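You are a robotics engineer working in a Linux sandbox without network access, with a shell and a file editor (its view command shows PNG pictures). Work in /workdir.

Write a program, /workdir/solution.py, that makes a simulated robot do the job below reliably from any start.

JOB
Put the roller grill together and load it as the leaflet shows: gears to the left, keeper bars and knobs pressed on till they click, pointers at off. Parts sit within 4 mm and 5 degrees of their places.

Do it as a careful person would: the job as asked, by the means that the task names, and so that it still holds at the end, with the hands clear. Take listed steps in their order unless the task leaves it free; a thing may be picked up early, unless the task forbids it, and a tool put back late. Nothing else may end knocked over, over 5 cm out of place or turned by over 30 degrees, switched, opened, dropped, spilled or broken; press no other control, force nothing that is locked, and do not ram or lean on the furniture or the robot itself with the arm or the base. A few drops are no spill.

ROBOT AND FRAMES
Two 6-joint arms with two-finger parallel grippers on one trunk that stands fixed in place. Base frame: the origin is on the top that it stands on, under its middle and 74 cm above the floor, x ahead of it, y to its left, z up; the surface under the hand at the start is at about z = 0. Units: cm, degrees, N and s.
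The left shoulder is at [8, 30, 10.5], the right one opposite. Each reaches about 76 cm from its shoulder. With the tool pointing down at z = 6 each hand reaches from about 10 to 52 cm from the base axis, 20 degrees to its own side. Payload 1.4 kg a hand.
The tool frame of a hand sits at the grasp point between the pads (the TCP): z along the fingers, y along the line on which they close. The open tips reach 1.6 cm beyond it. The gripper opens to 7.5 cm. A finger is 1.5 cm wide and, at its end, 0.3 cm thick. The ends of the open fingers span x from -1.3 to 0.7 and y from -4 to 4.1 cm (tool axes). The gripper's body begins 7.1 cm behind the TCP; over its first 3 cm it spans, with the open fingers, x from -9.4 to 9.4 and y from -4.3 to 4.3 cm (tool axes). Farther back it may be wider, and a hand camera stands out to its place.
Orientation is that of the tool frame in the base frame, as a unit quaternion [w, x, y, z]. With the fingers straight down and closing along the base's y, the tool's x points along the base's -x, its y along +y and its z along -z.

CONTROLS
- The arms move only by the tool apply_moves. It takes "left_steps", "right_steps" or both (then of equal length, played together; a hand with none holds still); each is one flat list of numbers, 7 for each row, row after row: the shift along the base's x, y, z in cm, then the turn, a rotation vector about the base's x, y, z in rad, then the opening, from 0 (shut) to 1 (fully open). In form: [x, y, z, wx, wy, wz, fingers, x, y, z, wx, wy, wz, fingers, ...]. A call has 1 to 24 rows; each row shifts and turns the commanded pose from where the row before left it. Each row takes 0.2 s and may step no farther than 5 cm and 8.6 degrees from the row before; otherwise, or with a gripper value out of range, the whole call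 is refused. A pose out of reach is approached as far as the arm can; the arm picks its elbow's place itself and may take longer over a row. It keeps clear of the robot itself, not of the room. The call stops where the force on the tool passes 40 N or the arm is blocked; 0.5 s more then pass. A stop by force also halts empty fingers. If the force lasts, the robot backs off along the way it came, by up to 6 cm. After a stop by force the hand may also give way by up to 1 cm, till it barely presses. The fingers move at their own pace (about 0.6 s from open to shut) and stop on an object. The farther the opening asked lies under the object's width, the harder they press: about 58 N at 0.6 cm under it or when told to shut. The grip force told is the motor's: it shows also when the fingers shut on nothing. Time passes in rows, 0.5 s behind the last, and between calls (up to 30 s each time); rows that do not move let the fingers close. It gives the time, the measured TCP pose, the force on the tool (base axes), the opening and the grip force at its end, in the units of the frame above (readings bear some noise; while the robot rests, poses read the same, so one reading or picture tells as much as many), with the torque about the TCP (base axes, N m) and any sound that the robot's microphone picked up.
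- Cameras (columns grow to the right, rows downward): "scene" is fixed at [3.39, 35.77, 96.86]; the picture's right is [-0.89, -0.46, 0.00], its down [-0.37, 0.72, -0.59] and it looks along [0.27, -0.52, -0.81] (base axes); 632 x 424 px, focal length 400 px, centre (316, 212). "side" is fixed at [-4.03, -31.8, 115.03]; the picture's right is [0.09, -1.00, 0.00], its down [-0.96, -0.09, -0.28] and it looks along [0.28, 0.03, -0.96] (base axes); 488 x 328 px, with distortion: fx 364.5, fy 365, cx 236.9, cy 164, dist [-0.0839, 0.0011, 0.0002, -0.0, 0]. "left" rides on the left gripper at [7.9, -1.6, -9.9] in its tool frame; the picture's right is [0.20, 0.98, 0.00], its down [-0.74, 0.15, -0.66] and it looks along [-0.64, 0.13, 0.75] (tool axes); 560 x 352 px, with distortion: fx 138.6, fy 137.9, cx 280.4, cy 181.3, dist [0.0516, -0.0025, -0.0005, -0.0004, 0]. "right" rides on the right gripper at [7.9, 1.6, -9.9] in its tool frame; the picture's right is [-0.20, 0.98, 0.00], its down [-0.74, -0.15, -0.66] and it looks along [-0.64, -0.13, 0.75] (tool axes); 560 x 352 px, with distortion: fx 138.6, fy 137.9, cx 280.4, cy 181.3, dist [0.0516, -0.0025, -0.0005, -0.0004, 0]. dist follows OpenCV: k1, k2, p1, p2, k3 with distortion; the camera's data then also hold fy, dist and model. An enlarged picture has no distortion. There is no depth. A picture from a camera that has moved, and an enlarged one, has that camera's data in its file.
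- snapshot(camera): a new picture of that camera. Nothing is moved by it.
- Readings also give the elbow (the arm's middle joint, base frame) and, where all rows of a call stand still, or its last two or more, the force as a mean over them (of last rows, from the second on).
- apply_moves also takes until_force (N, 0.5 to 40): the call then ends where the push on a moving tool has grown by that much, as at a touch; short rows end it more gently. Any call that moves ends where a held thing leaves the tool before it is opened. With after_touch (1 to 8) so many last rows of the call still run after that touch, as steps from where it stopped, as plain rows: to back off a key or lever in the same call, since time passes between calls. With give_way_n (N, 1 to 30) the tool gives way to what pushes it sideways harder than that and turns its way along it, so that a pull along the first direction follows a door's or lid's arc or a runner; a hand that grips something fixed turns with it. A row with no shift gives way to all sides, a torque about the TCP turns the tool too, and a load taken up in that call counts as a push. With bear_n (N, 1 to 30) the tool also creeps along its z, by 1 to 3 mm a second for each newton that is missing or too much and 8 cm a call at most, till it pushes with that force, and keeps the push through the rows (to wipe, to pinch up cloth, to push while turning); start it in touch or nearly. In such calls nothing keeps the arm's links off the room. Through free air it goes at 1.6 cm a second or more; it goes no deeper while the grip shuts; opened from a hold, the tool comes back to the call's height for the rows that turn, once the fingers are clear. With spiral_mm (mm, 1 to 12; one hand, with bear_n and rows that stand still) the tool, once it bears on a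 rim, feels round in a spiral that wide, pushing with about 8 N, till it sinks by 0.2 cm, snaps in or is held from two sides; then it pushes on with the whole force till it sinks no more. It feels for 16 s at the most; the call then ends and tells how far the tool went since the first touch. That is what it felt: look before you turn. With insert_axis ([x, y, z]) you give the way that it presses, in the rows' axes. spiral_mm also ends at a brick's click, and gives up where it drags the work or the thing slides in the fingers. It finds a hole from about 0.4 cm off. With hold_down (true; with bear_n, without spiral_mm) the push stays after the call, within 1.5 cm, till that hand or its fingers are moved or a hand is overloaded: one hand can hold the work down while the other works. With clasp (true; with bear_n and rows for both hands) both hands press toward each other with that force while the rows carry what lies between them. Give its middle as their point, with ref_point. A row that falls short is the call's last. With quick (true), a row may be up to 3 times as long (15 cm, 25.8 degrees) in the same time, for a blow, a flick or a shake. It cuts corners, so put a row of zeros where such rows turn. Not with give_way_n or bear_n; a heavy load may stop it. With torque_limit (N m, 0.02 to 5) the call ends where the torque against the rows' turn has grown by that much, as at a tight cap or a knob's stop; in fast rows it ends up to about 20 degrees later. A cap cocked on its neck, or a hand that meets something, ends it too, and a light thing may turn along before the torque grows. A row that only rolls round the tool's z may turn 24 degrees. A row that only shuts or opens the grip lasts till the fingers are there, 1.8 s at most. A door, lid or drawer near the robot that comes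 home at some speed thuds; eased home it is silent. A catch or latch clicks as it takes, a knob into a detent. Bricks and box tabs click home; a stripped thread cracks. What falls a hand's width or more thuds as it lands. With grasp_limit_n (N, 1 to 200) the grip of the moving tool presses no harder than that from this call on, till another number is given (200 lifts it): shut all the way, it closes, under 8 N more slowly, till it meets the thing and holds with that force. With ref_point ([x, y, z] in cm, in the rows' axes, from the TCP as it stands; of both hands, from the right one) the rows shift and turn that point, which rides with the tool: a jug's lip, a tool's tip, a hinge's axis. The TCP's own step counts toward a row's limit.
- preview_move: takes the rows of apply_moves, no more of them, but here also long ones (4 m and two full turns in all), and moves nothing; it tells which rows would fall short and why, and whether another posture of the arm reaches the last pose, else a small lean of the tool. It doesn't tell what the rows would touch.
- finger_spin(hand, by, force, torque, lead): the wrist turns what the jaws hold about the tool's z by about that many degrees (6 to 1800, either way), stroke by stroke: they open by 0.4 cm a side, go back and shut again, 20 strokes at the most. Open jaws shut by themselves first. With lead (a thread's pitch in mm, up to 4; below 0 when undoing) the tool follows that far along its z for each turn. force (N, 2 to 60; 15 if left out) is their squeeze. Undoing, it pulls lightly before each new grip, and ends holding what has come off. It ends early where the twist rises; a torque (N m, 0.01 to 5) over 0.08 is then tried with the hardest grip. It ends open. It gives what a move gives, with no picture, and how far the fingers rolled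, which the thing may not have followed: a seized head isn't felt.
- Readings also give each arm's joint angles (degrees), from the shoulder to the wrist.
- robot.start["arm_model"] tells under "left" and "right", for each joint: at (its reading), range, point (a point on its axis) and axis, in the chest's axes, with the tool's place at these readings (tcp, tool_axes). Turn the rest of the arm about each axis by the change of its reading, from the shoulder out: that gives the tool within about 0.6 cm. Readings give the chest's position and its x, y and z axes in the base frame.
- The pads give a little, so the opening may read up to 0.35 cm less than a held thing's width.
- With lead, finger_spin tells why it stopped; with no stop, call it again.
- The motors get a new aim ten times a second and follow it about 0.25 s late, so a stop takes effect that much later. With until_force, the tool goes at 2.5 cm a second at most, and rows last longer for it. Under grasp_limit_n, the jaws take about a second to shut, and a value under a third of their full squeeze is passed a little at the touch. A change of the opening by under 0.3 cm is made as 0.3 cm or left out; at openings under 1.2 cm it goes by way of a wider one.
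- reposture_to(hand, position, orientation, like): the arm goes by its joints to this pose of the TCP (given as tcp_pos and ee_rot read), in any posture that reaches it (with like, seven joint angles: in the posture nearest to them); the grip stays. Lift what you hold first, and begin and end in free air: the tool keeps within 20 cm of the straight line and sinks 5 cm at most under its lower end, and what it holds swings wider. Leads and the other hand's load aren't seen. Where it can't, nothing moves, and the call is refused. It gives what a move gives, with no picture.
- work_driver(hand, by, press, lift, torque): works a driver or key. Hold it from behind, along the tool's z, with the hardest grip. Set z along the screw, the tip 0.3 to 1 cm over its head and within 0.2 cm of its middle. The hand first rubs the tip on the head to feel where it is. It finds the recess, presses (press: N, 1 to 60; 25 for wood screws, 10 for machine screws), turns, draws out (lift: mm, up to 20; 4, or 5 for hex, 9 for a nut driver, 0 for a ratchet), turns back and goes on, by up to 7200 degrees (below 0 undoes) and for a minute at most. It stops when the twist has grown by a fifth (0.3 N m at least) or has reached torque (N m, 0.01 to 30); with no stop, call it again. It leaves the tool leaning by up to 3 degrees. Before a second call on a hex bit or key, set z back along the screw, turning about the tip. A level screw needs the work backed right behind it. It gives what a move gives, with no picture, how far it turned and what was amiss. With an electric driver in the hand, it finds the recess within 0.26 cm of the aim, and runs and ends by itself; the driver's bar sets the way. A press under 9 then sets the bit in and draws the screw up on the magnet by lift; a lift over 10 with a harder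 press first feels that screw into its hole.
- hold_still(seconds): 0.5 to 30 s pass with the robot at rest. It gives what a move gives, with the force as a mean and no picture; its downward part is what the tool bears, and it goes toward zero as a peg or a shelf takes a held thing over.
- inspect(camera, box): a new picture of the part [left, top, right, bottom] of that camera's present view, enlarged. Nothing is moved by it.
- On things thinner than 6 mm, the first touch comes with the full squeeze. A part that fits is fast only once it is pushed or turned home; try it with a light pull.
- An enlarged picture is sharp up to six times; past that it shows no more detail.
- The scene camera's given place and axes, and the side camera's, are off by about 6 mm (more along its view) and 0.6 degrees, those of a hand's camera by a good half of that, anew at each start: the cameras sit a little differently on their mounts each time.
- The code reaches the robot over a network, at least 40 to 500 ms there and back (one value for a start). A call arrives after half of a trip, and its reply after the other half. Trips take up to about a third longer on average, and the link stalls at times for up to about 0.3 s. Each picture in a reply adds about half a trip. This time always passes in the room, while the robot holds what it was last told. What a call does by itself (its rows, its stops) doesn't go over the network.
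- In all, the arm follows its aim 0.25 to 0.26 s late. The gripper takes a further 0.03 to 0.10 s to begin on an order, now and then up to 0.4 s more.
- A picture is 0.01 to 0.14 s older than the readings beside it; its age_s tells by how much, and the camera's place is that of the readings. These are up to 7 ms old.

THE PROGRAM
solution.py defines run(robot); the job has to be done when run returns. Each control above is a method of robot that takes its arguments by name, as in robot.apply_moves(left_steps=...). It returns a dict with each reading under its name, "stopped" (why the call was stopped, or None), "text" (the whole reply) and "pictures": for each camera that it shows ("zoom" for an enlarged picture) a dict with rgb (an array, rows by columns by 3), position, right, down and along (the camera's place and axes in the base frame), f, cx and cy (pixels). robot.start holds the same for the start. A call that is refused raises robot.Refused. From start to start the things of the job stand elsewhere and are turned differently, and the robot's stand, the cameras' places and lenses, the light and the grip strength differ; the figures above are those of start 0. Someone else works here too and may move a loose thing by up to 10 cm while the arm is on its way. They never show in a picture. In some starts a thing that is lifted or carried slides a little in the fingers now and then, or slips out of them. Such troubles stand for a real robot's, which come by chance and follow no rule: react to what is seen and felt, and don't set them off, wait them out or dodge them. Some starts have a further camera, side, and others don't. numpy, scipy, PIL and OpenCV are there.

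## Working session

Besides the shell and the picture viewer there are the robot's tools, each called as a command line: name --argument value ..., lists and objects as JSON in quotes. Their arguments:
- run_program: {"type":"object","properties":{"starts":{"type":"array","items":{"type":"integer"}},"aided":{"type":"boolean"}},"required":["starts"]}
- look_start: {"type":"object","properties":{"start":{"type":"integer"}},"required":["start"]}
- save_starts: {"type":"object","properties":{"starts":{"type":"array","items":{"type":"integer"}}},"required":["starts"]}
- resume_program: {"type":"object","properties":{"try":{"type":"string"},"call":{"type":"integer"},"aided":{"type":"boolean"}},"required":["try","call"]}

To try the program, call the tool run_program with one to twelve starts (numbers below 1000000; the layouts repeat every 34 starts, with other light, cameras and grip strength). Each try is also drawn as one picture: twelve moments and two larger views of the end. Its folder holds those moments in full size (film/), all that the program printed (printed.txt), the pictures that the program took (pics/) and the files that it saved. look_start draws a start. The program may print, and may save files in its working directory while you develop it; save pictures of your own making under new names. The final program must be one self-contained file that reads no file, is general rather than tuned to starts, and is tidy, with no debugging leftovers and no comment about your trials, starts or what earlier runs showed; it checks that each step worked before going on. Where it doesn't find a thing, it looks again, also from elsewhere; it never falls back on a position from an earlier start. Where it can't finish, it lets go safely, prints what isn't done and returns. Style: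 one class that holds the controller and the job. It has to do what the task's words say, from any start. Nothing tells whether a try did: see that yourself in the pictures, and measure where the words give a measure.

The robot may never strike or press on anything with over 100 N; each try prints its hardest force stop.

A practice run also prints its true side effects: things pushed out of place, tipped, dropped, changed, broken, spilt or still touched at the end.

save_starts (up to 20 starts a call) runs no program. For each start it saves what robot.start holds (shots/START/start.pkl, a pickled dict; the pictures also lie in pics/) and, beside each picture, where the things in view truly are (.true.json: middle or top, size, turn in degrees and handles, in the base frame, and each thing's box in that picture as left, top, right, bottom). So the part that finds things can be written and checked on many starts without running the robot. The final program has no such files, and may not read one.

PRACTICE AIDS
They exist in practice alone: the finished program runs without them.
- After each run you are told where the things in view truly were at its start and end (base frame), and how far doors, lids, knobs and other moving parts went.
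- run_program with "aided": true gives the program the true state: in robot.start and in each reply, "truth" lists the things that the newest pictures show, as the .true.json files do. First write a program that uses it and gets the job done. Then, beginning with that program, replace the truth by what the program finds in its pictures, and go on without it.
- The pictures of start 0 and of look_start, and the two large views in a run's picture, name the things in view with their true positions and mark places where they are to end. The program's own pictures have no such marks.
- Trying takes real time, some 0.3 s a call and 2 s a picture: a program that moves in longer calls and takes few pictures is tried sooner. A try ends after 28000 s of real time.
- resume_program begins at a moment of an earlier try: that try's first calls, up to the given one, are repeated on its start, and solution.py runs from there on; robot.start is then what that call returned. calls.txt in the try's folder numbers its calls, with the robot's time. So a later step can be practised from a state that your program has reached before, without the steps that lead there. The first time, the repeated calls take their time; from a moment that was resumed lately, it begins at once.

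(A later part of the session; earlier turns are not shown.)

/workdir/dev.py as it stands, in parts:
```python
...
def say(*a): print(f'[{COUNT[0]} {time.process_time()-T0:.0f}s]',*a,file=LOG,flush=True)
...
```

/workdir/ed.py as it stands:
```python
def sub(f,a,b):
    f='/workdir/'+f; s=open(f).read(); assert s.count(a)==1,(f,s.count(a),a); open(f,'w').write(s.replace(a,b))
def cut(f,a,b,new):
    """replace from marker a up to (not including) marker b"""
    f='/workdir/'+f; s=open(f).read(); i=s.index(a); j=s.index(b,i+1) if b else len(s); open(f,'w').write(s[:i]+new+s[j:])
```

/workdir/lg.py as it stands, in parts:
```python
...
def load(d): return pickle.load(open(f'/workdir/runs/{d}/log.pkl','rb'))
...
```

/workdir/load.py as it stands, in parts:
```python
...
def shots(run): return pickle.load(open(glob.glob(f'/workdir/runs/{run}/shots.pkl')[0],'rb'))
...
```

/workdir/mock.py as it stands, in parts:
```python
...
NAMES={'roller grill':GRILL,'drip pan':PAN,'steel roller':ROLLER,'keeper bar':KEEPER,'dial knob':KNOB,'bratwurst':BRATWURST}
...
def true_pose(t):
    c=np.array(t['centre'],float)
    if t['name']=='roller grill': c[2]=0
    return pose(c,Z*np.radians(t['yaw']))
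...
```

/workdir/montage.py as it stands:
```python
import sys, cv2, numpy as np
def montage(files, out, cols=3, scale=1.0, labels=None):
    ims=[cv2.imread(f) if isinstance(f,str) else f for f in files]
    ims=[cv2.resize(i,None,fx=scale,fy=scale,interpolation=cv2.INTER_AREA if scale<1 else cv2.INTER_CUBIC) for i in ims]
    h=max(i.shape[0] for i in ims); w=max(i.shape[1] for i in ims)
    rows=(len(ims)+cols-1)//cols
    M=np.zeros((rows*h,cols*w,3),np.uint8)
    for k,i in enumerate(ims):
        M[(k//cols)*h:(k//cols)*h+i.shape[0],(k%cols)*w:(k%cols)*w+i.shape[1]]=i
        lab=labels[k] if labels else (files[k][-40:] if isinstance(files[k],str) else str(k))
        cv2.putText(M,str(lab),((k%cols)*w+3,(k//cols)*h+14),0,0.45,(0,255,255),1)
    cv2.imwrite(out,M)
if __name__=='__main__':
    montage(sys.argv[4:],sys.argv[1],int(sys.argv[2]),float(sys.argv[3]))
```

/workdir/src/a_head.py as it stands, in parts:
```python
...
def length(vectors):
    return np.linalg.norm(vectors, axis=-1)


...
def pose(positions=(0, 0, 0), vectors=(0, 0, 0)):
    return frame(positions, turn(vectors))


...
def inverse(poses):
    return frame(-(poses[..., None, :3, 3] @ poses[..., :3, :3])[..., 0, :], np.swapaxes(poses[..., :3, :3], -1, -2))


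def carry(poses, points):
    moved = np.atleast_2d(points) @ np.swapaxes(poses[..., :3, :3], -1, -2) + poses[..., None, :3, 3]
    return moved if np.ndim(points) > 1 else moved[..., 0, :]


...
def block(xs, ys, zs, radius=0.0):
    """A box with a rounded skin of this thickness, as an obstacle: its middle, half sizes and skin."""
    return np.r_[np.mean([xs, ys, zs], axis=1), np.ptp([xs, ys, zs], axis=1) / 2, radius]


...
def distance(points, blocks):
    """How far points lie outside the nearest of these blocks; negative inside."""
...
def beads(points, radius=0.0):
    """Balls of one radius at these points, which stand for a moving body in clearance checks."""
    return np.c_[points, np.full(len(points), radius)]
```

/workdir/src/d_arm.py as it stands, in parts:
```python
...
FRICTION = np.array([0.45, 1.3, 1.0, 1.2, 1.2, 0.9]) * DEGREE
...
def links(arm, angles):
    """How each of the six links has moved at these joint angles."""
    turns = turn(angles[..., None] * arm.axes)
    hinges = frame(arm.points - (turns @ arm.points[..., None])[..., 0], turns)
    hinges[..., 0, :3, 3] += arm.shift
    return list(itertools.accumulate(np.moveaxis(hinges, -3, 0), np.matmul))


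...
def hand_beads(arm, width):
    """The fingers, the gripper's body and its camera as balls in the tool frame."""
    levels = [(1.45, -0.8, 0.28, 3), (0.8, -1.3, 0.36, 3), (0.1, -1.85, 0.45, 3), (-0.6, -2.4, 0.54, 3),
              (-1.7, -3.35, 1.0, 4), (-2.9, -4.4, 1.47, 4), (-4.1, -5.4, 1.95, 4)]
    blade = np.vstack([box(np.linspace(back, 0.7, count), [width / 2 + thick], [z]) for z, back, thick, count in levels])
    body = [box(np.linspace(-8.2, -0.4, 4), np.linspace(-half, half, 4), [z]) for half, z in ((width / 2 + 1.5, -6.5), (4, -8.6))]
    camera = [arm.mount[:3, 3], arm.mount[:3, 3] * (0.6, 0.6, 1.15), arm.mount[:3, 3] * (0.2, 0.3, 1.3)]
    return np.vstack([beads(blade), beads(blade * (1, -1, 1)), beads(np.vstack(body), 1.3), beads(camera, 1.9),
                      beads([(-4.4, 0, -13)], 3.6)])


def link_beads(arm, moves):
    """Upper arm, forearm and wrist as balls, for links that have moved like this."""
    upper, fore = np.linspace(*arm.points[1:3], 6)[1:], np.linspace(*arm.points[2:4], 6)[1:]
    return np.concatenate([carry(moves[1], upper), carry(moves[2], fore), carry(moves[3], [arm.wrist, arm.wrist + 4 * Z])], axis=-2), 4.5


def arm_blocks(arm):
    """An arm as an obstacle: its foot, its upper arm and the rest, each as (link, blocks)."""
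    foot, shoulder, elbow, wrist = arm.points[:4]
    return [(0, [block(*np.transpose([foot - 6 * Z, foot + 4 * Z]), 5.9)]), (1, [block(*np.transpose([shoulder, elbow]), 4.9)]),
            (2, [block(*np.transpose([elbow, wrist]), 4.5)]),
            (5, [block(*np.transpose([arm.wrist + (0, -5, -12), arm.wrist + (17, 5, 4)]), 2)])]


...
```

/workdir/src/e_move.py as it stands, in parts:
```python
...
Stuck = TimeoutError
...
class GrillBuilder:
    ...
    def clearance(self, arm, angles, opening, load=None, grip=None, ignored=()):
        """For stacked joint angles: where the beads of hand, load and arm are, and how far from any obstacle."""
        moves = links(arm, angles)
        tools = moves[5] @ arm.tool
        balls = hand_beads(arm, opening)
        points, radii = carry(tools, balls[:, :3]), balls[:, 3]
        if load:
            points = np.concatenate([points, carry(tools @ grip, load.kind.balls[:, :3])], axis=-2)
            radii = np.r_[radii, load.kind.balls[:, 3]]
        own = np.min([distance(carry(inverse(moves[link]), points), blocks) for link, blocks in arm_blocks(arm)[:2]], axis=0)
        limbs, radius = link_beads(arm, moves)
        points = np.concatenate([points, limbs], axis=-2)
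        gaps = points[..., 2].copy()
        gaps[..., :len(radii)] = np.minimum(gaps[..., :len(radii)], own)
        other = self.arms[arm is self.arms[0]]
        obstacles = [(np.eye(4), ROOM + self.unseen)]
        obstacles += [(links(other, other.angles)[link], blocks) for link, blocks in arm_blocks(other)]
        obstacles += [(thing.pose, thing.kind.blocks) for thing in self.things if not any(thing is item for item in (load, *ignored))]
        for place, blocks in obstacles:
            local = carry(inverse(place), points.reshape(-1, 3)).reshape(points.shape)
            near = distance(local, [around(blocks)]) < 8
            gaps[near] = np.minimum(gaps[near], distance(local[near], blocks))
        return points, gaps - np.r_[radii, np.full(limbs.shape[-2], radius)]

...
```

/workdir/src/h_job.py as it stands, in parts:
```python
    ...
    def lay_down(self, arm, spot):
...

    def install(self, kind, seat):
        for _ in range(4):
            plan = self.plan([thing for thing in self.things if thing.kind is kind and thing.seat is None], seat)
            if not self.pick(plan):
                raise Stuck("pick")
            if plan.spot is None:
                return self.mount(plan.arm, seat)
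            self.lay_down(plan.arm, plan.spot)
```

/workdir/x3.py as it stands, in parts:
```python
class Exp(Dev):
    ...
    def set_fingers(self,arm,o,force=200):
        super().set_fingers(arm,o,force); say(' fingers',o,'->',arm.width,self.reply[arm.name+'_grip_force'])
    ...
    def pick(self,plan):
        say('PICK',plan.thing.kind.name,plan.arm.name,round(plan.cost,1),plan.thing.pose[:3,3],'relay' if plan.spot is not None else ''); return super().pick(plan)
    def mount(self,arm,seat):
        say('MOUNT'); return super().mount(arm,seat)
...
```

```bash
cd /workdir
python - <<'E'
from ed import *
cut('src/d_arm.py','    camera = [arm.mount','def link_beads','''    camera = carry(arm.mount, -1.8 * Z)
    return np.vstack([beads(blade), beads(blade * (1, -1, 1)), beads(np.vstack(body), 1.3), beads([camera], 2.6),
                      beads(np.linspace(camera, (-4.4, 0, -13), 5)[1:-1], 1.2), beads([(-4.4, 0, -13)], 3.6)])


''')
sub('src/d_arm.py','arm.wrist + 4 * Z','arm.wrist + 6.5 * Z')
cut('src/e_move.py','        moves = links(arm, angles)\n        tools = moves[5]','        limbs, radius','''        balls = hand_beads(arm, opening)
        if load:
            balls = np.vstack([balls, np.c_[carry(grip, load.kind.balls[:, :3]), load.kind.balls[:, 3]]])
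        moves, as_read = links(arm, angles), links(arm, angles - arm.offsets)
        points, radii = carry(moves[5] @ arm.tool, balls[:, :3]), balls[:, 3]
        own = np.min([distance(carry(inverse(as_read[link]) @ as_read[5] @ arm.tool, balls[:, :3]), blocks)
                      for link, blocks in arm_blocks(arm)[:2]], axis=0)
''')
sub('src/d_arm.py','5.9)]), (1, [block(*np.transpose([shoulder, elbow]), 4.9)])','5.9)]), (1, [block(*np.transpose([shoulder, elbow]), 5.3)])')
cut('src/h_job.py','    def install',None,'''    def install(self, kind, seat):
        for _ in range(6):
            plan = self.plan([thing for thing in self.things if thing.kind is kind and thing.seat is None], seat)
            if not self.pick(plan):
                self.recover(plan)
            elif plan.spot is not None:
                self.lay_down(plan.arm, plan.spot)
            elif self.mount(plan.arm, seat):
                return True
            else:
                self.recover(plan)
''')
sub('x3.py','    def mount(','''    def recover(self,plan):
        arm=plan.arm; say('RECOVER')
        if arm.load and arm.width>0.5*arm.load.kind.width and 'left the tool' not in str(self.reply['stopped']): raise Stuck('holding')
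        arm.load=None; arm.lags=np.array([-FRICTION,FRICTION]); self.set_fingers(arm,4.5); self.robot.snapshot(camera='scene')
        c=[self.gauge@true_pose(t) for t in self.robot.truth if NAMES.get(t['name']) is plan.thing.kind]
        plan.thing.pose=min(c,key=lambda T:length(T[:2,3]-plan.thing.pose[:2,3]))
    def mount(''')
E
./mk.sh x3.py; python mock.py 13 1 9
```

```text
13 dr: R1 | ro: R2 R2 L2 L1 L1 | ke: R1 R0 | kn: L1 L6>R0 | br: R1 R1 R1 R3 14s
1 dr: R1 | ro: L1 L1 L1 L1 L0 | ke: R2 R0 | kn: L1 L6>L0 | br: R1 R1 R2 R2 13s
9 dr: R1 | ro: L1 L1 L1 L1 R7 | ke: R1 R0 | kn: L1 L2 | br: R1 R1 R2 R2 10s
```

run_program --starts '[13,1]' --aided true

```text
start 13: the program ran to its end; ended at 93 s after 45 calls; force stops 0; side effects: none; picture: runs/021_start13/film.png
truly, at the start (base frame, cm): roller grill middle [36.7, -10.2, 5.6], turned -90.0 degrees; drip pan middle [32.8, -37.0, 1.2], turned -91.0 degrees; steel roller middle [21.4, 23.7, 2.7], turned -91.0 degrees; steel roller middle [26.2, 23.6, 2.7], turned -91.0 degrees; steel roller middle [31.0, 23.5, 2.7], turned -91.0 degrees; steel roller middle [35.8, 23.5, 2.7], turned -91.0 degrees; steel roller middle [40.6, 23.4, 2.7], turned -91.0 degrees; bratwurst middle [52.5, -33.9, 2.1], turned 0.0 degrees; bratwurst middle [52.5, -38.3, 2.1], turned 0.0 degrees; bratwurst middle [52.5, -42.7, 2.1], turned 0.0 degrees; bratwurst middle [60.1, -57.5, 1.1], turned -16.0 degrees; keeper bar middle [20.8, -49.6, 0.7], turned -92.0 degrees; dial knob middle [63.4, 26.9, 1.0], turned 140.0 degrees; keeper bar middle [18.3, -55.9, 0.7], turned 83.0 degrees; dial knob middle [47.5, 38.4, 1.0], turned -106.0 degrees; roller rest middle [31.0, 23.5, 1.4], turned -91.0 degrees
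truly, at the end (base frame, cm): roller grill middle [36.7, -10.2, 5.6], turned -90.0 degrees; drip pan middle [26.5, -36.7, 1.2], turned -92.0 degrees; steel roller middle [21.4, 23.7, 2.7], turned -91.0 degrees; steel roller middle [26.2, 23.6, 2.7], turned -91.0 degrees; steel roller middle [31.0, 23.5, 2.7], turned -91.0 degrees; steel roller middle [35.8, 23.5, 2.7], turned -91.0 degrees; steel roller middle [40.6, 23.4, 2.7], turned -91.0 degrees; bratwurst middle [52.5, -33.9, 2.1], turned 0.0 degrees; bratwurst middle [52.5, -38.3, 2.1], turned 0.0 degrees; bratwurst middle [52.5, -42.7, 2.1], turned 0.0 degrees; bratwurst middle [60.1, -57.5, 1.1], turned -16.0 degrees; keeper bar middle [20.8, -49.6, 0.7], turned -92.0 degrees; dial knob middle [63.4, 26.9, 1.0], turned 140.0 degrees; keeper bar middle [18.3, -55.9, 0.7], turned 83.0 degrees; dial knob middle [47.5, 38.4, 1.0], turned -106.0 degrees; sausage board middle [52.5, -40.5, 1.1], turned 0.0 degrees

start 1: the program ran to its end; ended at 760 s after 497 calls; force stops 1, the hardest at 41 N; side effects: brat is still touched; picture: runs/021_start1/film.png
truly, at the start (base frame, cm): roller grill middle [34.4, 1.0, 5.6], turned -96.0 degrees; drip pan middle [33.0, -26.1, 1.2], turned -87.0 degrees; steel roller middle [22.0, 38.0, 1.4], turned 76.0 degrees; steel roller middle [31.1, 32.4, 2.7], turned -88.0 degrees; steel roller middle [35.9, 32.6, 2.7], turned -88.0 degrees; steel roller middle [40.7, 32.8, 2.7], turned -88.0 degrees; steel roller middle [45.5, 33.0, 2.7], turned -88.0 degrees; bratwurst middle [53.9, -22.4, 2.1], turned -5.0 degrees; bratwurst middle [53.5, -26.8, 2.1], turned -5.0 degrees; bratwurst middle [54.3, -46.6, 1.1], turned 179.0 degrees; bratwurst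 middle [27.0, -51.9, 1.1], turned -22.0 degrees; keeper bar middle [33.6, -39.9, 0.7], turned -93.0 degrees; dial knob middle [55.8, 35.0, 1.0], turned -147.0 degrees; keeper bar middle [32.5, -44.4, 0.7], turned -90.0 degrees; dial knob middle [63.5, 35.8, 1.0], turned 92.0 degrees; roller rest middle [35.9, 32.6, 1.4], turned -88.0 degrees
truly, at the end (base frame, cm): roller grill middle [34.4, 1.0, 5.6], turned -96.0 degrees; drip pan middle [33.5, -2.8, 4.3], turned -97.0 degrees; steel roller middle [41.1, -3.5, 7.9], turned -96.0 degrees; steel roller middle [34.0, -2.9, 7.8], turned -97.0 degrees; steel roller middle [37.6, -3.2, 7.8], turned -96.0 degrees; steel roller middle [30.4, -2.4, 7.8], turned -96.0 degrees; steel roller middle [26.8, -2.1, 7.8], turned -96.0 degrees; bratwurst middle [53.9, -22.4, 2.1], turned -5.0 degrees; bratwurst middle [39.6, -15.5, 27.7], turned -33.0 degrees; bratwurst middle [54.3, -46.6, 1.1], turned 179.0 degrees; bratwurst middle [27.0, -51.9, 1.1], turned -22.0 degrees; keeper bar middle [32.8, -13.0, 10.7], turned -97.0 degrees; dial knob middle [41.0, 11.4, 11.0], turned -101.0 degrees; keeper bar middle [35.1, 7.5, 10.7], turned -97.0 degrees; dial knob middle [31.5, 12.4, 11.0], turned -102.0 degrees; roller rest middle [35.9, 32.6, 1.4], turned -88.0 degrees
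```

```bash
cd /workdir; for n in 13 1; do grep -v steer runs/021_start$n/log.txt | grep -m1 -A50 "PICK keeper" | cut -c1-160;  tail -12 runs/021_start$n/log.txt | cut -c1-150; done
```

```text
  File "solution.py", line 1129, in run
    if not c.install(kind,seat): raise Stuck('mount')
           ~~~~~~~~~^^^^^^^^^^^
  File "solution.py", line 1026, in install
    if not self.pick(plan):
           ~~~~~~~~~^^^^^^
  File "solution.py", line 1103, in pick
    say('PICK',plan.thing.kind.name,plan.arm.name,round(plan.cost,1),plan.thing.pose[:3,3],'relay' if plan.spot is not None else ''); return super().p
               ^^^^^^^^^^
AttributeError: 'NoneType' object has no attribute 'thing'

[45 3s] end 92.6
[271 18s] PICK keeper bar right 4.7 [ 32.86 -40.09   0.7 ] relay
[275 18s] v59 keeper bar 0.85 sh1.00 d [ 0.02 -0.3  -0.08 -1.62 -1.03  0.28] err [ 0.02 -0.3  -0.08 -1.62 -1.03  0.28]
[277 18s] v60 keeper bar 0.77 sh0.83 d [ 0.13  0.04  0.01 -0.34 -1.88 -0.19] err [ 0.16 -0.26 -0.06 -1.95 -2.91  0.11]
[280 18s]  fingers 0 -> 1.52 53.8
[281 18s] STOP stopped in row 8 (right hand): the held thing left the tool; the commanded pose is now the measured one
[282 18s] v61 keeper bar 0.73 sh0.45 d [-0.11 -0.11 -0.67  9.99 -0.99  0.06] err [-0.04 -0.26  2.38  7.75 -3.84  1.36]
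[284 18s] v62 keeper bar 0.27 sh0.46 d [-0.15  0.19 -0.15  1.15  0.08 -1.29] err [-20.73 -17.01   7.66   1.63   0.07 -56.19]
[287 18s]  fingers 3.3 -> 3.29 0.0
[288 18s] PICK keeper bar right 1.4 [ 31.69 -44.58   0.7 ] 
[290 18s] v63 keeper bar 0.83 sh0.91 d [ 0.25 -0.26  0.07 -1.61 -3.08  0.13] err [ 0.25 -0.26  0.07 -1.61 -3.08  0.13]
[292 19s] v64 keeper bar 0.78 sh1.00 d [-0.02  0.07 -0.2   0.14 -1.7   0.19] err [ 0.24 -0.19 -0.14 -1.47 -4.78  0.34]
[295 19s]  fingers 0 -> 1.52 54.7
[297 19s] v65 keeper bar 0.79 sh0.51 d [ 0.    0.09 -0.21  0.75 -0.32  0.51] err [ 0.3   0.05 -0.24 -1.43 -4.83  0.86]
[297 19s] MOUNT
[300 19s] v66 keeper bar 0.74 sh0.52 d [ 0.   -0.01 -0.04 -0.42 -0.29 -0.13] err [ 0.11 -0.22 -0.18  1.93  4.64  0.92]
[300 19s] v66 grill 0.81 sh0.38 d [-0.01 -0.24 -0.06 -0.18  0.22  0.08] err [-0.01 -0.23 -0.06 -0.18  0.22  0.1 ]
[300 19s]  seat rel True [ 0.2   0.1   5.65  2.15  4.4  -0.17]
[303 19s] v67 keeper bar 0.71 sh0.52 d [0.   0.01 0.   0.12 0.26 0.01] err [ 0.13 -0.2  -0.13 -0.64 -0.07  1.08]
[303 19s] v67 grill 0.78 sh0.34 d [-0.03  0.03 -0.02 -0.14  0.33  0.13] err [-0.04 -0.19 -0.02 -0.14  0.33  0.24]
[303 19s]  seat rel True [ 0.15  0.01  1.96 -0.51 -0.39 -0.15]
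[309 19s] v68 keeper bar 0.67 sh0.53 d [ 0.1   0.07 -0.2  -0.17 -1.42 -0.24] err [ 0.28 -0.14 -0.09 -0.3  -0.62  0.03]
[309 19s] v68 grill 0.77 sh0.29 d [ 0.05 -0.01  0.16 -0.02  0.43 -0.18] err [ 0.02 -0.2   0.16 -0.02  0.43  0.05]
[309 19s]  seat rel True [-0.06  0.07  0.9  -0.28 -1.05 -0.03]
[318 20s] v69 keeper bar 0.68 sh0.40 d [-0.03 -0.11  0.15 -0.88  0.19 -0.23] err [ 0.23 -0.21 -0.27 -1.67 -0.21 -0.21]
[318 20s] v69 grill 0.76 sh0.29 d [ 0.04 -0.03 -0.15 -0.36  0.37 -0.12] err [ 0.06 -0.23 -0.15 -0.36  0.37 -0.07]
[318 20s]  seat rel True [ 0.06 -0.03 -0.06 -1.31 -0.57 -0.15]
[319 20s]  bear 8 True z 11.95 F [-0.2 -0.5  9.6]
[320 20s] TEXT heard: snap
[320 20s]  bear 14 True z 11.73 F [-1.5 -0.4 16.2]
[321 20s]  bear 20 True z 11.41 F [-0.2  0.5 23.3]
[322 20s]  bear 26 True z 10.88 F [ 0.   0.9 29.4]
[323 20s] STOP stopped in row 5 (right hand): the arm was blocked; the commanded pose is now the measured one
[323 20s]  bear 32 False z 12.09 F [0.5 1.6 5. ]
[324 20s]  bear 0 True z 12.1 F [0.3 1.4 4. ]
[325 20s] v70 keeper bar 0.66 sh0.52 d [-0.31 -0.2   0.79  1.79  1.15  0.58] err [-0.1  -0.39  0.6   0.29  0.83  1.51]
[325 20s] v70 grill 0.73 sh0.29 d [-0.04 -0.01 -0.07 -0.23  0.36  0.16] err [ 0.02 -0.23 -0.07 -0.23  0.36  0.09]
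[325 20s]  seat rel True [-0.23 -0.18  0.62  0.53  0.46  0.43]
[326 20s]  fingers 2.6 -> 2.59 0.1
[328 20s] PICK keeper bar right 0.6 [ 17.   -17.98   0.53] 
[331 21s] v71 keeper bar 0.21 sh0.65 d [ 2.2  -0.43 -0.02 -0.01 -0.23  3.4 ] err [-19.86 -19.46  -0.17  -0.4   -0.49 -51.4 ]
[331 21s] RECOVER
[332 21s]  fingers 4.5 -> 4.51 0.0
[333 21s] PICK keeper bar right 0.2 [ 32.56 -40.19   0.7 ] 
[337 21s] v72 keeper bar 0.84 sh1.00 d [ 0.36 -0.13 -0.09 -0.65 -1.76  0.74] err [ 0.36 -0.13 -0.09 -0.65 -1.76  0.74]
[340 21s] v73 keeper bar 0.79 sh1.00 d [-0.1  -0.   -0.   -0.77 -2.18  0.01] err [ 0.27 -0.14 -0.09 -1.41 -3.94  0.75]
[346 21s]  fingers 0 -> 1.52 54.0
[348 21s] v74 keeper bar 0.76 sh0.46 d [-0.06 -0.16  0.06  1.18 -1.18  0.23] err [ 0.26 -0.16 -0.06  1.8  -5.65  0.95]
[348 21s] MOUNT
[350 21s] v75 keeper bar 0.73 sh0.46 d [-0.03 -0.01  0.06  0.11 -0.43  0.32] err [ 0.09 -0.19  0.09 -1.24  0.25  0.76]
[350 21s] v75 grill 0.73 sh0.11 d [ 0.08 -0.14 -0.09  0.08 -0.03  0.35] err [ 0.1  -0.37 -0.09  0.08 -0.03  0.44]
[350 21s]  seat rel True [ 0.16 -0.62  5.67 -1.32  0.29  0.32]
  File "solution.py", line 1129, in run
    if not c.install(kind,seat): raise Stuck('mount')
           ~~~~~~~~~^^^^^^^^^^^
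  File "solution.py", line 1033, in install
    self.recover(plan)
    ~~~~~~~~~~~~^^^^^^
  File "solution.py", line 1106, in recover
    if arm.load and arm.width>0.5*arm.load.kind.width and 'left the tool' not in str(self.reply['stopped']): raise Stuck('holding')
                                                                                                             ^^^^^^^^^^^^^^^^^^^^^^
TimeoutError: holding

[497 32s] end 759.5
```

```bash
cd /workdir; grep -v steer runs/021_start1/log.txt | sed -n '/^\[350/,$p' | cut -c1-150 | grep -v " grill " | head -90; grep -n "STOP\|TEXT\|RECOVER" runs/021_start1/log.txt | head -20 | cut -c1-130
```

```text
[350 21s] v75 keeper bar 0.73 sh0.46 d [-0.03 -0.01  0.06  0.11 -0.43  0.32] err [ 0.09 -0.19  0.09 -1.24  0.25  0.76]
[350 21s]  seat rel True [ 0.16 -0.62  5.67 -1.32  0.29  0.32]
[354 21s] v76 keeper bar 0.78 sh0.46 d [-0.   -0.    0.05  0.33 -0.28  0.01] err [ 0.2  -0.2   0.21  0.69 -0.24  1.45]
[354 21s]  seat rel True [ 0.02 -0.11  2.09  0.67 -0.21 -0.1 ]
[357 21s] v77 keeper bar 0.77 sh0.46 d [ 0.    0.    0.    0.15 -0.66  0.09] err [ 0.32 -0.04  0.19  0.23 -0.34  0.63]
[357 21s]  seat rel True [-0.06 -0.2   1.16  0.14 -0.33  0.51]
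[363 21s] v78 keeper bar 0.79 sh0.38 d [-0.03 -0.    0.09  1.   -0.29  0.25] err [ 0.29 -0.07  0.08  0.84 -0.28  1.34]
[363 21s]  seat rel True [-0.05 -0.06  0.19  0.9  -0.25  0.2 ]
[364 21s] TEXT heard: snap
[364 21s]  bear 8 True z 11.5 F [ 0.1  1.2 18.7]
[365 21s]  bear 14 True z 11.15 F [ 2.   0.8 25.8]
[366 21s]  bear 20 True z 10.92 F [ 3.1 -0.4 33.5]
[367 21s]  bear 26 True z 10.83 F [ 1.8 -1.2 38.7]
[368 21s] STOP stopped in row 4 (right hand): the force on the tool passed its limit at 41 N (the readings are from after the stop); the commanded pos
[368 21s]  bear 32 False z 11.63 F [1.9 1.9 6.8]
[369 21s]  bear 0 True z 11.63 F [ 0.6 -0.9  5.6]
[370 21s] v79 keeper bar 0.81 sh0.46 d [ 0.02  0.02  0.06  1.17 -1.01 -0.05] err [ 0.11 -0.21  0.14  1.88 -1.24  1.6 ]
[370 21s]  seat rel True [-0.04 -0.06  0.16  1.94 -1.34  0.29]
[371 21s]  fingers 2.6 -> 2.63 0.1
[373 22s] PICK knob left 1.0 [56.31 34.42  1.  ] 
[378 22s] v80 knob 0.75 sh1.00 d [ 0.22 -0.39 -0.22  0.35  0.02 -0.16] err [ 0.22 -0.39 -0.22  0.35  0.02 -0.16]
[381 22s] v81 knob 0.75 sh1.00 d [-0.12 -0.26  0.05 -1.42 -0.58  0.94] err [ 0.1  -0.66 -0.17 -1.07 -0.57  0.78]
[386 22s]  fingers 0 -> 3.0 53.9
[388 22s] v82 knob 0.74 sh0.69 d [-0.03  0.03  0.13 -0.49  0.11  1.34] err [ 0.26 -0.46 -0.19 -1.27  0.66  0.08]
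[388 22s] MOUNT
[390 22s] v83 knob 0.79 sh0.70 d [-0.04  0.12 -0.08 -1.09 -0.17 -0.06] err [-0.07 -0.   -0.19  0.48  1.13 -0.07]
[390 22s]  seat rel True [-0.31  0.22  6.02  0.66  1.22  0.34]
[394 22s] v84 knob 0.78 sh0.69 d [-0.   -0.01  0.    0.18  0.03  0.02] err [-0.23 -0.01 -0.21 -0.07 -0.47  1.14]
[394 22s]  seat rel True [ 0.05 -0.06  2.43  0.01 -0.39 -0.79]
[400 22s] v85 knob 0.78 sh0.69 d [-0.   -0.01 -0.    0.07 -0.03  0.02] err [ 0.   -0.   -0.14  0.33 -0.02  0.61]
[400 22s]  seat rel True [-0.08  0.08  1.39  0.5   0.13 -0.13]
[406 22s] v86 knob 0.80 sh0.54 d [ 0.    0.02 -0.   -0.4  -0.09 -0.01] err [-0.03 -0.04 -0.24 -0.21  0.01  0.72]
[406 22s]  seat rel True [-0.07  0.23  0.03 -0.08  0.2   0.03]
[407 22s]  bear 8 True z 11.73 F [ 0.8 -2.4  9.8]
[408 22s] TEXT heard: snap
[408 22s]  bear 14 True z 11.6 F [ 1.2 -1.1 16.4]
[409 22s]  bear 20 True z 11.29 F [-0.2 -2.3 22.1]
[410 23s]  bear 26 True z 10.89 F [ 0.4 -2.8 29.1]
[411 23s]  bear 32 True z 10.77 F [-0.5 -2.2 34. ]
[412 23s]  bear 0 True z 11.76 F [-2.3 -2.2  2.7]
[413 23s] v87 knob 0.80 sh0.54 d [-0.02 -0.    0.02 -0.85 -0.15 -0.06] err [-0.35  0.14 -0.14 -1.62  0.14  1.23]
[413 23s]  seat rel True [-0.14  0.29 -0.1  -1.45  0.25 -3.68]
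[414 23s]  fingers 4.140000000000001 -> 4.11 0.1
[416 24s] PICK knob left 6.5 [64.02 35.09  1.  ] relay
[420 25s] v88 knob 0.77 sh1.00 d [ 0.98  0.27 -0.3  -0.72 -1.2   3.98] err [ 0.98  0.27 -0.3  -0.72 -1.2   3.98]
[422 25s] v89 knob 0.78 sh1.00 d [-0.02 -0.    0.29  0.52  0.63  0.03] err [ 0.95  0.27 -0.02 -0.22 -0.56  4.01]
[425 25s]  fingers 0 -> 3.0 54.3
[427 25s] v90 knob 0.63 sh0.71 d [-0.01  0.14 -0.02 -0.02 -0.13  0.09] err [ 0.9   0.26  0.12  1.05 -0.77  3.26]
[432 26s] v91 knob 0.62 sh0.70 d [-0.08  0.21  0.12  0.76 -1.28 -0.43] err [ 0.12 -0.43  0.19  0.96 -2.64 -0.64]
[436 26s]  fingers 4.84 -> 4.88 0.1
[437 26s] PICK knob left 0.3 [14.65 10.59  1.24] 
[441 27s] v92 knob 0.78 sh1.00 d [-0.64 -0.16 -0.21 -0.17  2.39  0.3 ] err [ 0.03 -0.49  0.01 -1.02 -0.07  0.98]
[443 27s] v93 knob 0.76 sh1.00 d [ 0.11 -0.   -0.07  0.46  0.68 -0.31] err [ 0.14 -0.5  -0.07 -0.56  0.61  0.67]
[447 27s]  fingers 0 -> 3.07 54.3
[449 27s] v94 knob 0.68 sh0.67 d [ 0.01  0.03  0.12  0.   -0.05 -0.12] err [ 0.13 -0.45  0.05 -0.56  0.36  0.64]
[449 27s] MOUNT
[451 27s] v95 knob 0.69 sh0.68 d [ 0.04  0.1  -0.16 -0.24  0.15  0.05] err [ 0.14  0.   -0.26  0.33 -0.77  0.83]
[451 27s]  seat rel True [-0.1   0.88  5.39  0.32 -0.76 -0.33]
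[454 28s] v96 knob 0.71 sh0.69 d [-0.02 -0.02 -0.02 -0.44  0.22  0.46] err [ 0.18 -0.09 -0.29 -0.38 -0.64  1.17]
[454 28s]  seat rel True [-0.08  0.19  2.13 -0.38 -0.49  0.21]
[459 28s] v97 knob 0.69 sh0.68 d [-0.04 -0.06  0.05 -0.01  0.04  0.31] err [ 0.08 -0.19 -0.26 -0.17 -0.82  1.26]
[459 28s]  seat rel True [ 0.02 -0.12  1.47 -0.26 -1.04  0.29]
[468 28s] v98 knob 0.81 sh0.55 d [-0.02 -0.05  0.05 -0.16  0.01  0.23] err [ 0.05 -0.18 -0.18  0.28 -0.25  1.9 ]
[468 28s]  seat rel True [ 0.04  0.1  -0.01  0.17 -0.42 -0.19]
[469 28s]  bear 8 True z 11.94 F [ 0.4 -3.9 11.5]
[470 28s] TEXT heard: snap
[470 28s]  bear 14 True z 11.83 F [-1.5 -3.5 18. ]
[471 28s]  bear 20 True z 11.62 F [-0.7 -4.4 23.4]
[472 28s]  bear 26 True z 11.28 F [-1.4 -4.2 28.4]
[473 28s]  bear 32 True z 11.17 F [-0.8 -3.8 35.6]
[474 28s]  bear 0 True z 11.86 F [-2.1 -4.4  4.5]
[475 28s] v99 knob 0.79 sh0.51 d [ 0.02  0.02  0.04 -1.7   1.13 -0.01] err [-0.04 -0.13 -0.15 -0.65 -2.09  1.48]
[475 28s]  seat rel True [ 0.07  0.14 -0.32 -0.96 -2.12 -3.8 ]
[476 28s]  fingers 4.140000000000001 -> 4.18 0.0
[478 30s] PICK bratwurst right 2.3 [ 52.98 -27.33   2.1 ] 
[483 31s] v100 bratwurst 0.82 sh1.00 d [-0.17  0.04 -0.26  0.03  0.14  1.04] err [-0.17  0.04 -0.26  0.03  0.14  1.04]
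[486 31s] v101 bratwurst 0.80 sh1.00 d [-0.03 -0.01  0.06  0.06  0.49  0.07] err [-0.19  0.04 -0.2   0.05  0.63  1.11]
[491 31s]  fingers 0 -> 2.07 5.0
[493 31s] v102 bratwurst 0.76 sh0.63 d [ 0.02  0.02  0.02  0.03 -0.65 -0.26] err [-0.21 -0.34 -0.1  -0.39  1.22  0.52]
[493 31s] MOUNT
[494 32s] TEXT right hand out of reach, approached as far as the arm can: row 14 (row 14: joint 4 at its end (1 is at the shoulder); short by 0.5 cm a
[495 32s] TEXT right hand out of reach, approached as far as the arm can: row 1 (row 1: joint 4 at its end (1 is at the shoulder); short by 0.8 cm and
[497 32s] travel failed right [ 32.06  71.54 -76.24 152.25   3.22 108.17] [ 12.58  12.07 -33.42  89.61   8.69  59.87]
[497 32s] RECOVER
[497 32s] Traceback (most recent call last):
  File "solution.py", line 1129, in run
    if not c.install(kind,seat): raise Stuck('mount')
           ~~~~~~~~~^^^^^^^^^^^
  File "solution.py", line 1033, in install
    self.recover(plan)
222:[281 18s] STOP stopped in row 8 (right hand): the held thing left the tool; the commanded pose is now the measured one
254:[320 20s] TEXT heard: snap
258:[323 20s] STOP stopped in row 5 (right hand): the arm was blocked; the commanded pose is now the measured one
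267:[331 21s] RECOVER
295:[364 21s] TEXT heard: snap
300:[368 21s] STOP stopped in row 4 (right hand): the force on the tool passed its limit at 41 N (the readings are from after the 
334:[408 22s] TEXT heard: snap
382:[470 28s] TEXT heard: snap
401:[494 32s] TEXT right hand out of reach, approached as far as the arm can: row 14 (row 14: joint 4 at its end (1 is at the shou
402:[495 32s] TEXT right hand out of reach, approached as far as the arm can: row 1 (row 1: joint 4 at its end (1 is at the should
404:[497 32s] RECOVER
```

View /workdir/runs/021_start1/film.png

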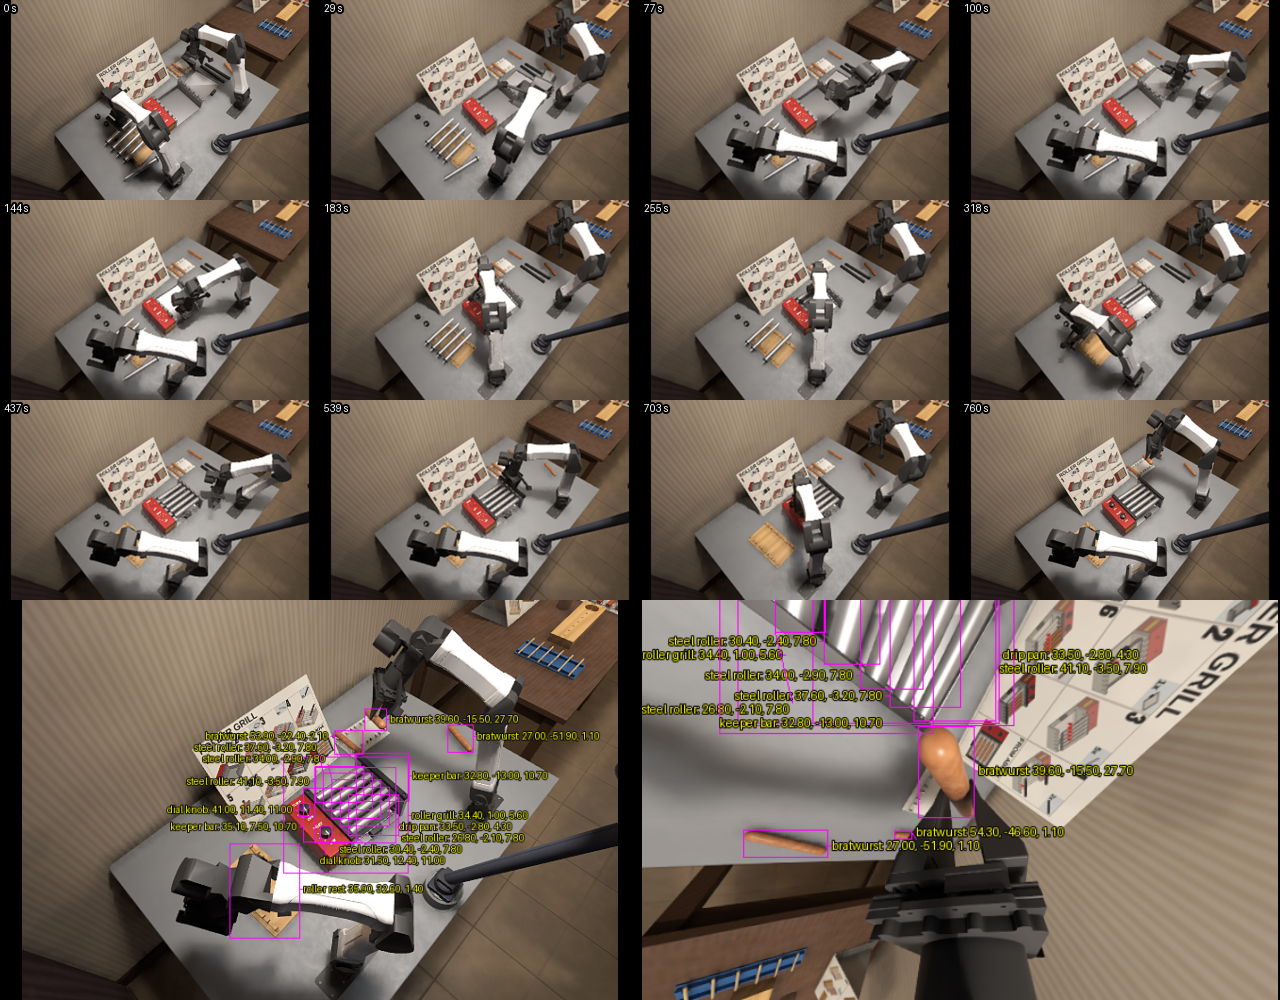

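```bash
cd /workdir; sed -n '/PICK drip/,/PICK roller/p' runs/021_start1/log.txt | cut -c1-150; python - <<'E'
exec(open('/workdir/load.py').read())
S=shots('021_start1'); last=None
for i,s in enumerate(S):
    p=[(t['centre'],t['tilt']) for t in s['truth'] if t['name']=='drip pan']
    if p and p!=last: print(i,s['call'],p); last=p
E
```

```text
[40 3s] PICK drip pan right 0.4 [ 32.49 -26.29   1.2 ] 
[42 3s] v17 drip pan 0.76 sh0.95 d [ 0.14 -0.23 -0.39 -1.33  0.07  0.83] err [ 0.14 -0.23 -0.39 -1.33  0.07  0.83]
[43 3s]  steer 1 calls miss 0.09/0.4 [ 0.05  0.05 -0.12 -0.28 -0.03 -0.01] F [0.2 0.3 1.5]
[44 3s] v18 drip pan 0.75 sh0.92 d [-0.04  0.04 -0.03  0.37 -0.41 -0.32] err [ 0.1  -0.19 -0.42 -0.96 -0.34  0.51]
[45 3s]  steer 1 calls miss 0.17/0.25 [-0.09 -0.11 -0.1  -0.23  0.06  0.51] F [ 0.9 -1.3  1.7]
[46 3s]  steer 1 calls miss 0.09/0.15 [ 0.02 -0.08  0.08 -0.01 -0.29  0.  ] F [ 0.1 -1.2  2.4]
[47 3s]  fingers 0 -> 2.07 53.9
[49 3s] v19 drip pan 0.79 sh0.76 d [ 0.16 -0.05  0.11  0.03  1.   -0.33] err [ 0.34 -0.2  -0.23 -1.69  0.35  0.06]
[49 3s] MOUNT
[51 4s] v20 drip pan 0.81 sh0.76 d [-0.16 -0.   -0.12 -0.13 -0.68  0.21] err [ 0.02 -0.06 -0.09 -0.79  0.53  0.47]
[51 4s] v20 grill 0.77 sh0.28 d [ 0.12 -0.13 -0.2  -0.22 -0.1   0.14] err [ 0.12 -0.13 -0.2  -0.22 -0.1   0.14]
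[51 4s]  seat rel True [-0.64 -0.27 13.6  -0.57  0.63  0.34]
[53 4s]  steer 2 calls miss 0.16/0.25 [ 0.04 -0.03 -0.37 -0.15 -0.42 -0.03] F [ 1.5  3.2 -0.6]
[54 4s] v21 drip pan 0.79 sh0.75 d [ 0.16 -0.06  0.15 -0.2  -0.62 -0.09] err [ 0.39  0.02  0.1  -0.57 -1.15  0.02]
[54 4s] v21 grill 0.79 sh0.19 d [ 0.19  0.18  0.    0.09  0.14 -0.04] err [0.31 0.05 0.   0.09 0.14 0.09]
[54 4s]  seat rel True [-0.02 -0.24  9.71 -0.66 -1.28 -0.07]
[55 4s]  steer 1 calls miss 0.06/0.1 [ 0.05 -0.04 -0.03  0.01 -0.04  0.02] F [1.2 2.9 0. ]
[56 4s] v22 drip pan 0.76 sh0.75 d [ 0.02 -0.01 -0.02 -0.39  0.8   0.27] err [ 0.48 -0.08  0.04 -0.28  0.9   0.39]
[56 4s] v22 grill 0.78 sh0.16 d [ 0.1  -0.01 -0.04  0.03  0.02 -0.14] err [ 0.41  0.04 -0.04  0.03  0.02 -0.05]
[56 4s]  seat rel True [-0.03 -0.03  9.08 -0.31  0.88  0.44]
[57 4s]  steer 1 calls miss 0.07/0.08 [ 0.02  0.03 -0.04 -0.14  0.9  -0.18] F [ 0.6  0.3 -1.1]
[59 4s]  steer 2 calls miss 0.07/0.12 [ 0.04  0.01  0.04 -0.74 -0.57  0.12] F [ 1.6  1.9 -0.1]
[61 4s]  steer 2 calls miss 0.15/0.12 [ 0.12 -0.05 -0.18 -0.06 -0.66 -0.03] F [ 0.2  0.9 -1. ]
[63 4s]  steer 2 calls miss 0.11/0.12 [-0.05 -0.08 -0.   -0.45 -0.82 -0.11] F [ 0.6 -0.2 -0.7]
[65 4s]  steer 2 calls miss 0.07/0.12 [-0.06 -0.01 -0.08 -0.29  0.53  0.02] F [ 1.7  2.4 -0.6]
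[66 4s]  steer 1 calls miss 0.06/0.12 [ 0.03 -0.01 -0.08 -0.62 -0.52  0.11] F [-0.3 -0.3 -1. ]
[67 4s]  steer 1 calls miss 0.09/0.12 [ 0.   -0.04  0.02 -0.85 -1.29  0.  ] F [-0.4 -0.8  0.7]
[69 4s]  steer 2 calls miss 0.09/0.12 [ 0.02 -0.08  0.06  0.22 -0.02  0.17] F [ 1.2  2.1 -0.5]
[71 4s]  steer 2 calls miss 0.16/0.12 [-0.12  0.08  0.13  0.38 -0.41  0.05] F [-0.2  0.1  1.3]
[73 4s]  steer 2 calls miss 0.41/0.12 [-0.33  0.2   0.24  0.59 -0.61 -0.27] F [-1.2 -1.4  3.1]
[75 4s]  steer 2 calls miss 0.54/0.12 [ 0.1   0.49  0.44  1.81 -0.36 -0.05] F [-3.  -0.3  6. ]
[77 4s]  steer 2 calls miss 0.53/0.12 [ 0.1   0.49  0.35  1.63 -1.26 -0.15] F [-3.4  0.3  6.9]
[79 4s]  steer 2 calls miss 0.62/0.12 [ 0.1   0.58  0.34  2.1  -1.02  0.32] F [-2.  -0.8  7.1]
[81 4s]  steer 2 calls miss 0.64/0.12 [ 0.13  0.57  0.58  2.06 -1.55  0.02] F [-2.8 -0.7 10.1]
[82 4s] v23 drip pan 0.72 sh0.50 d [-0.01  0.21 -0.07  0.87  3.34 -0.73] err [ 0.32 -0.2  -1.53  2.95  1.85  0.31]
[82 4s] v23 grill 0.79 sh0.13 d [-0.14 -0.39 -0.17 -0.3   0.31  0.02] err [ 0.26 -0.35 -0.17 -0.3   0.31 -0.03]
[82 4s]  seat rel True [ 0.25  1.15  0.66  3.27  1.52 -0.65]
[83 4s]  fingers 3.5300000000000002 -> 3.55 0.4
[85 6s] PICK roller left 2.0 [22.57 37.99  1.4 ] 
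0 4 [([33.0, -26.1, 1.2], 0)]
19 49 [([32.5, -26.2, 4.1], 1)]
20 51 [([32.9, -2.1, 15.9], 0)]
21 54 [([32.9, -2.6, 12.0], 1)]
22 56 [([33.2, -2.6, 11.4], 1)]
23 82 [([34.1, -3.0, 4.4], 11)]
24 89 [([33.5, -2.8, 4.3], 11)]
```

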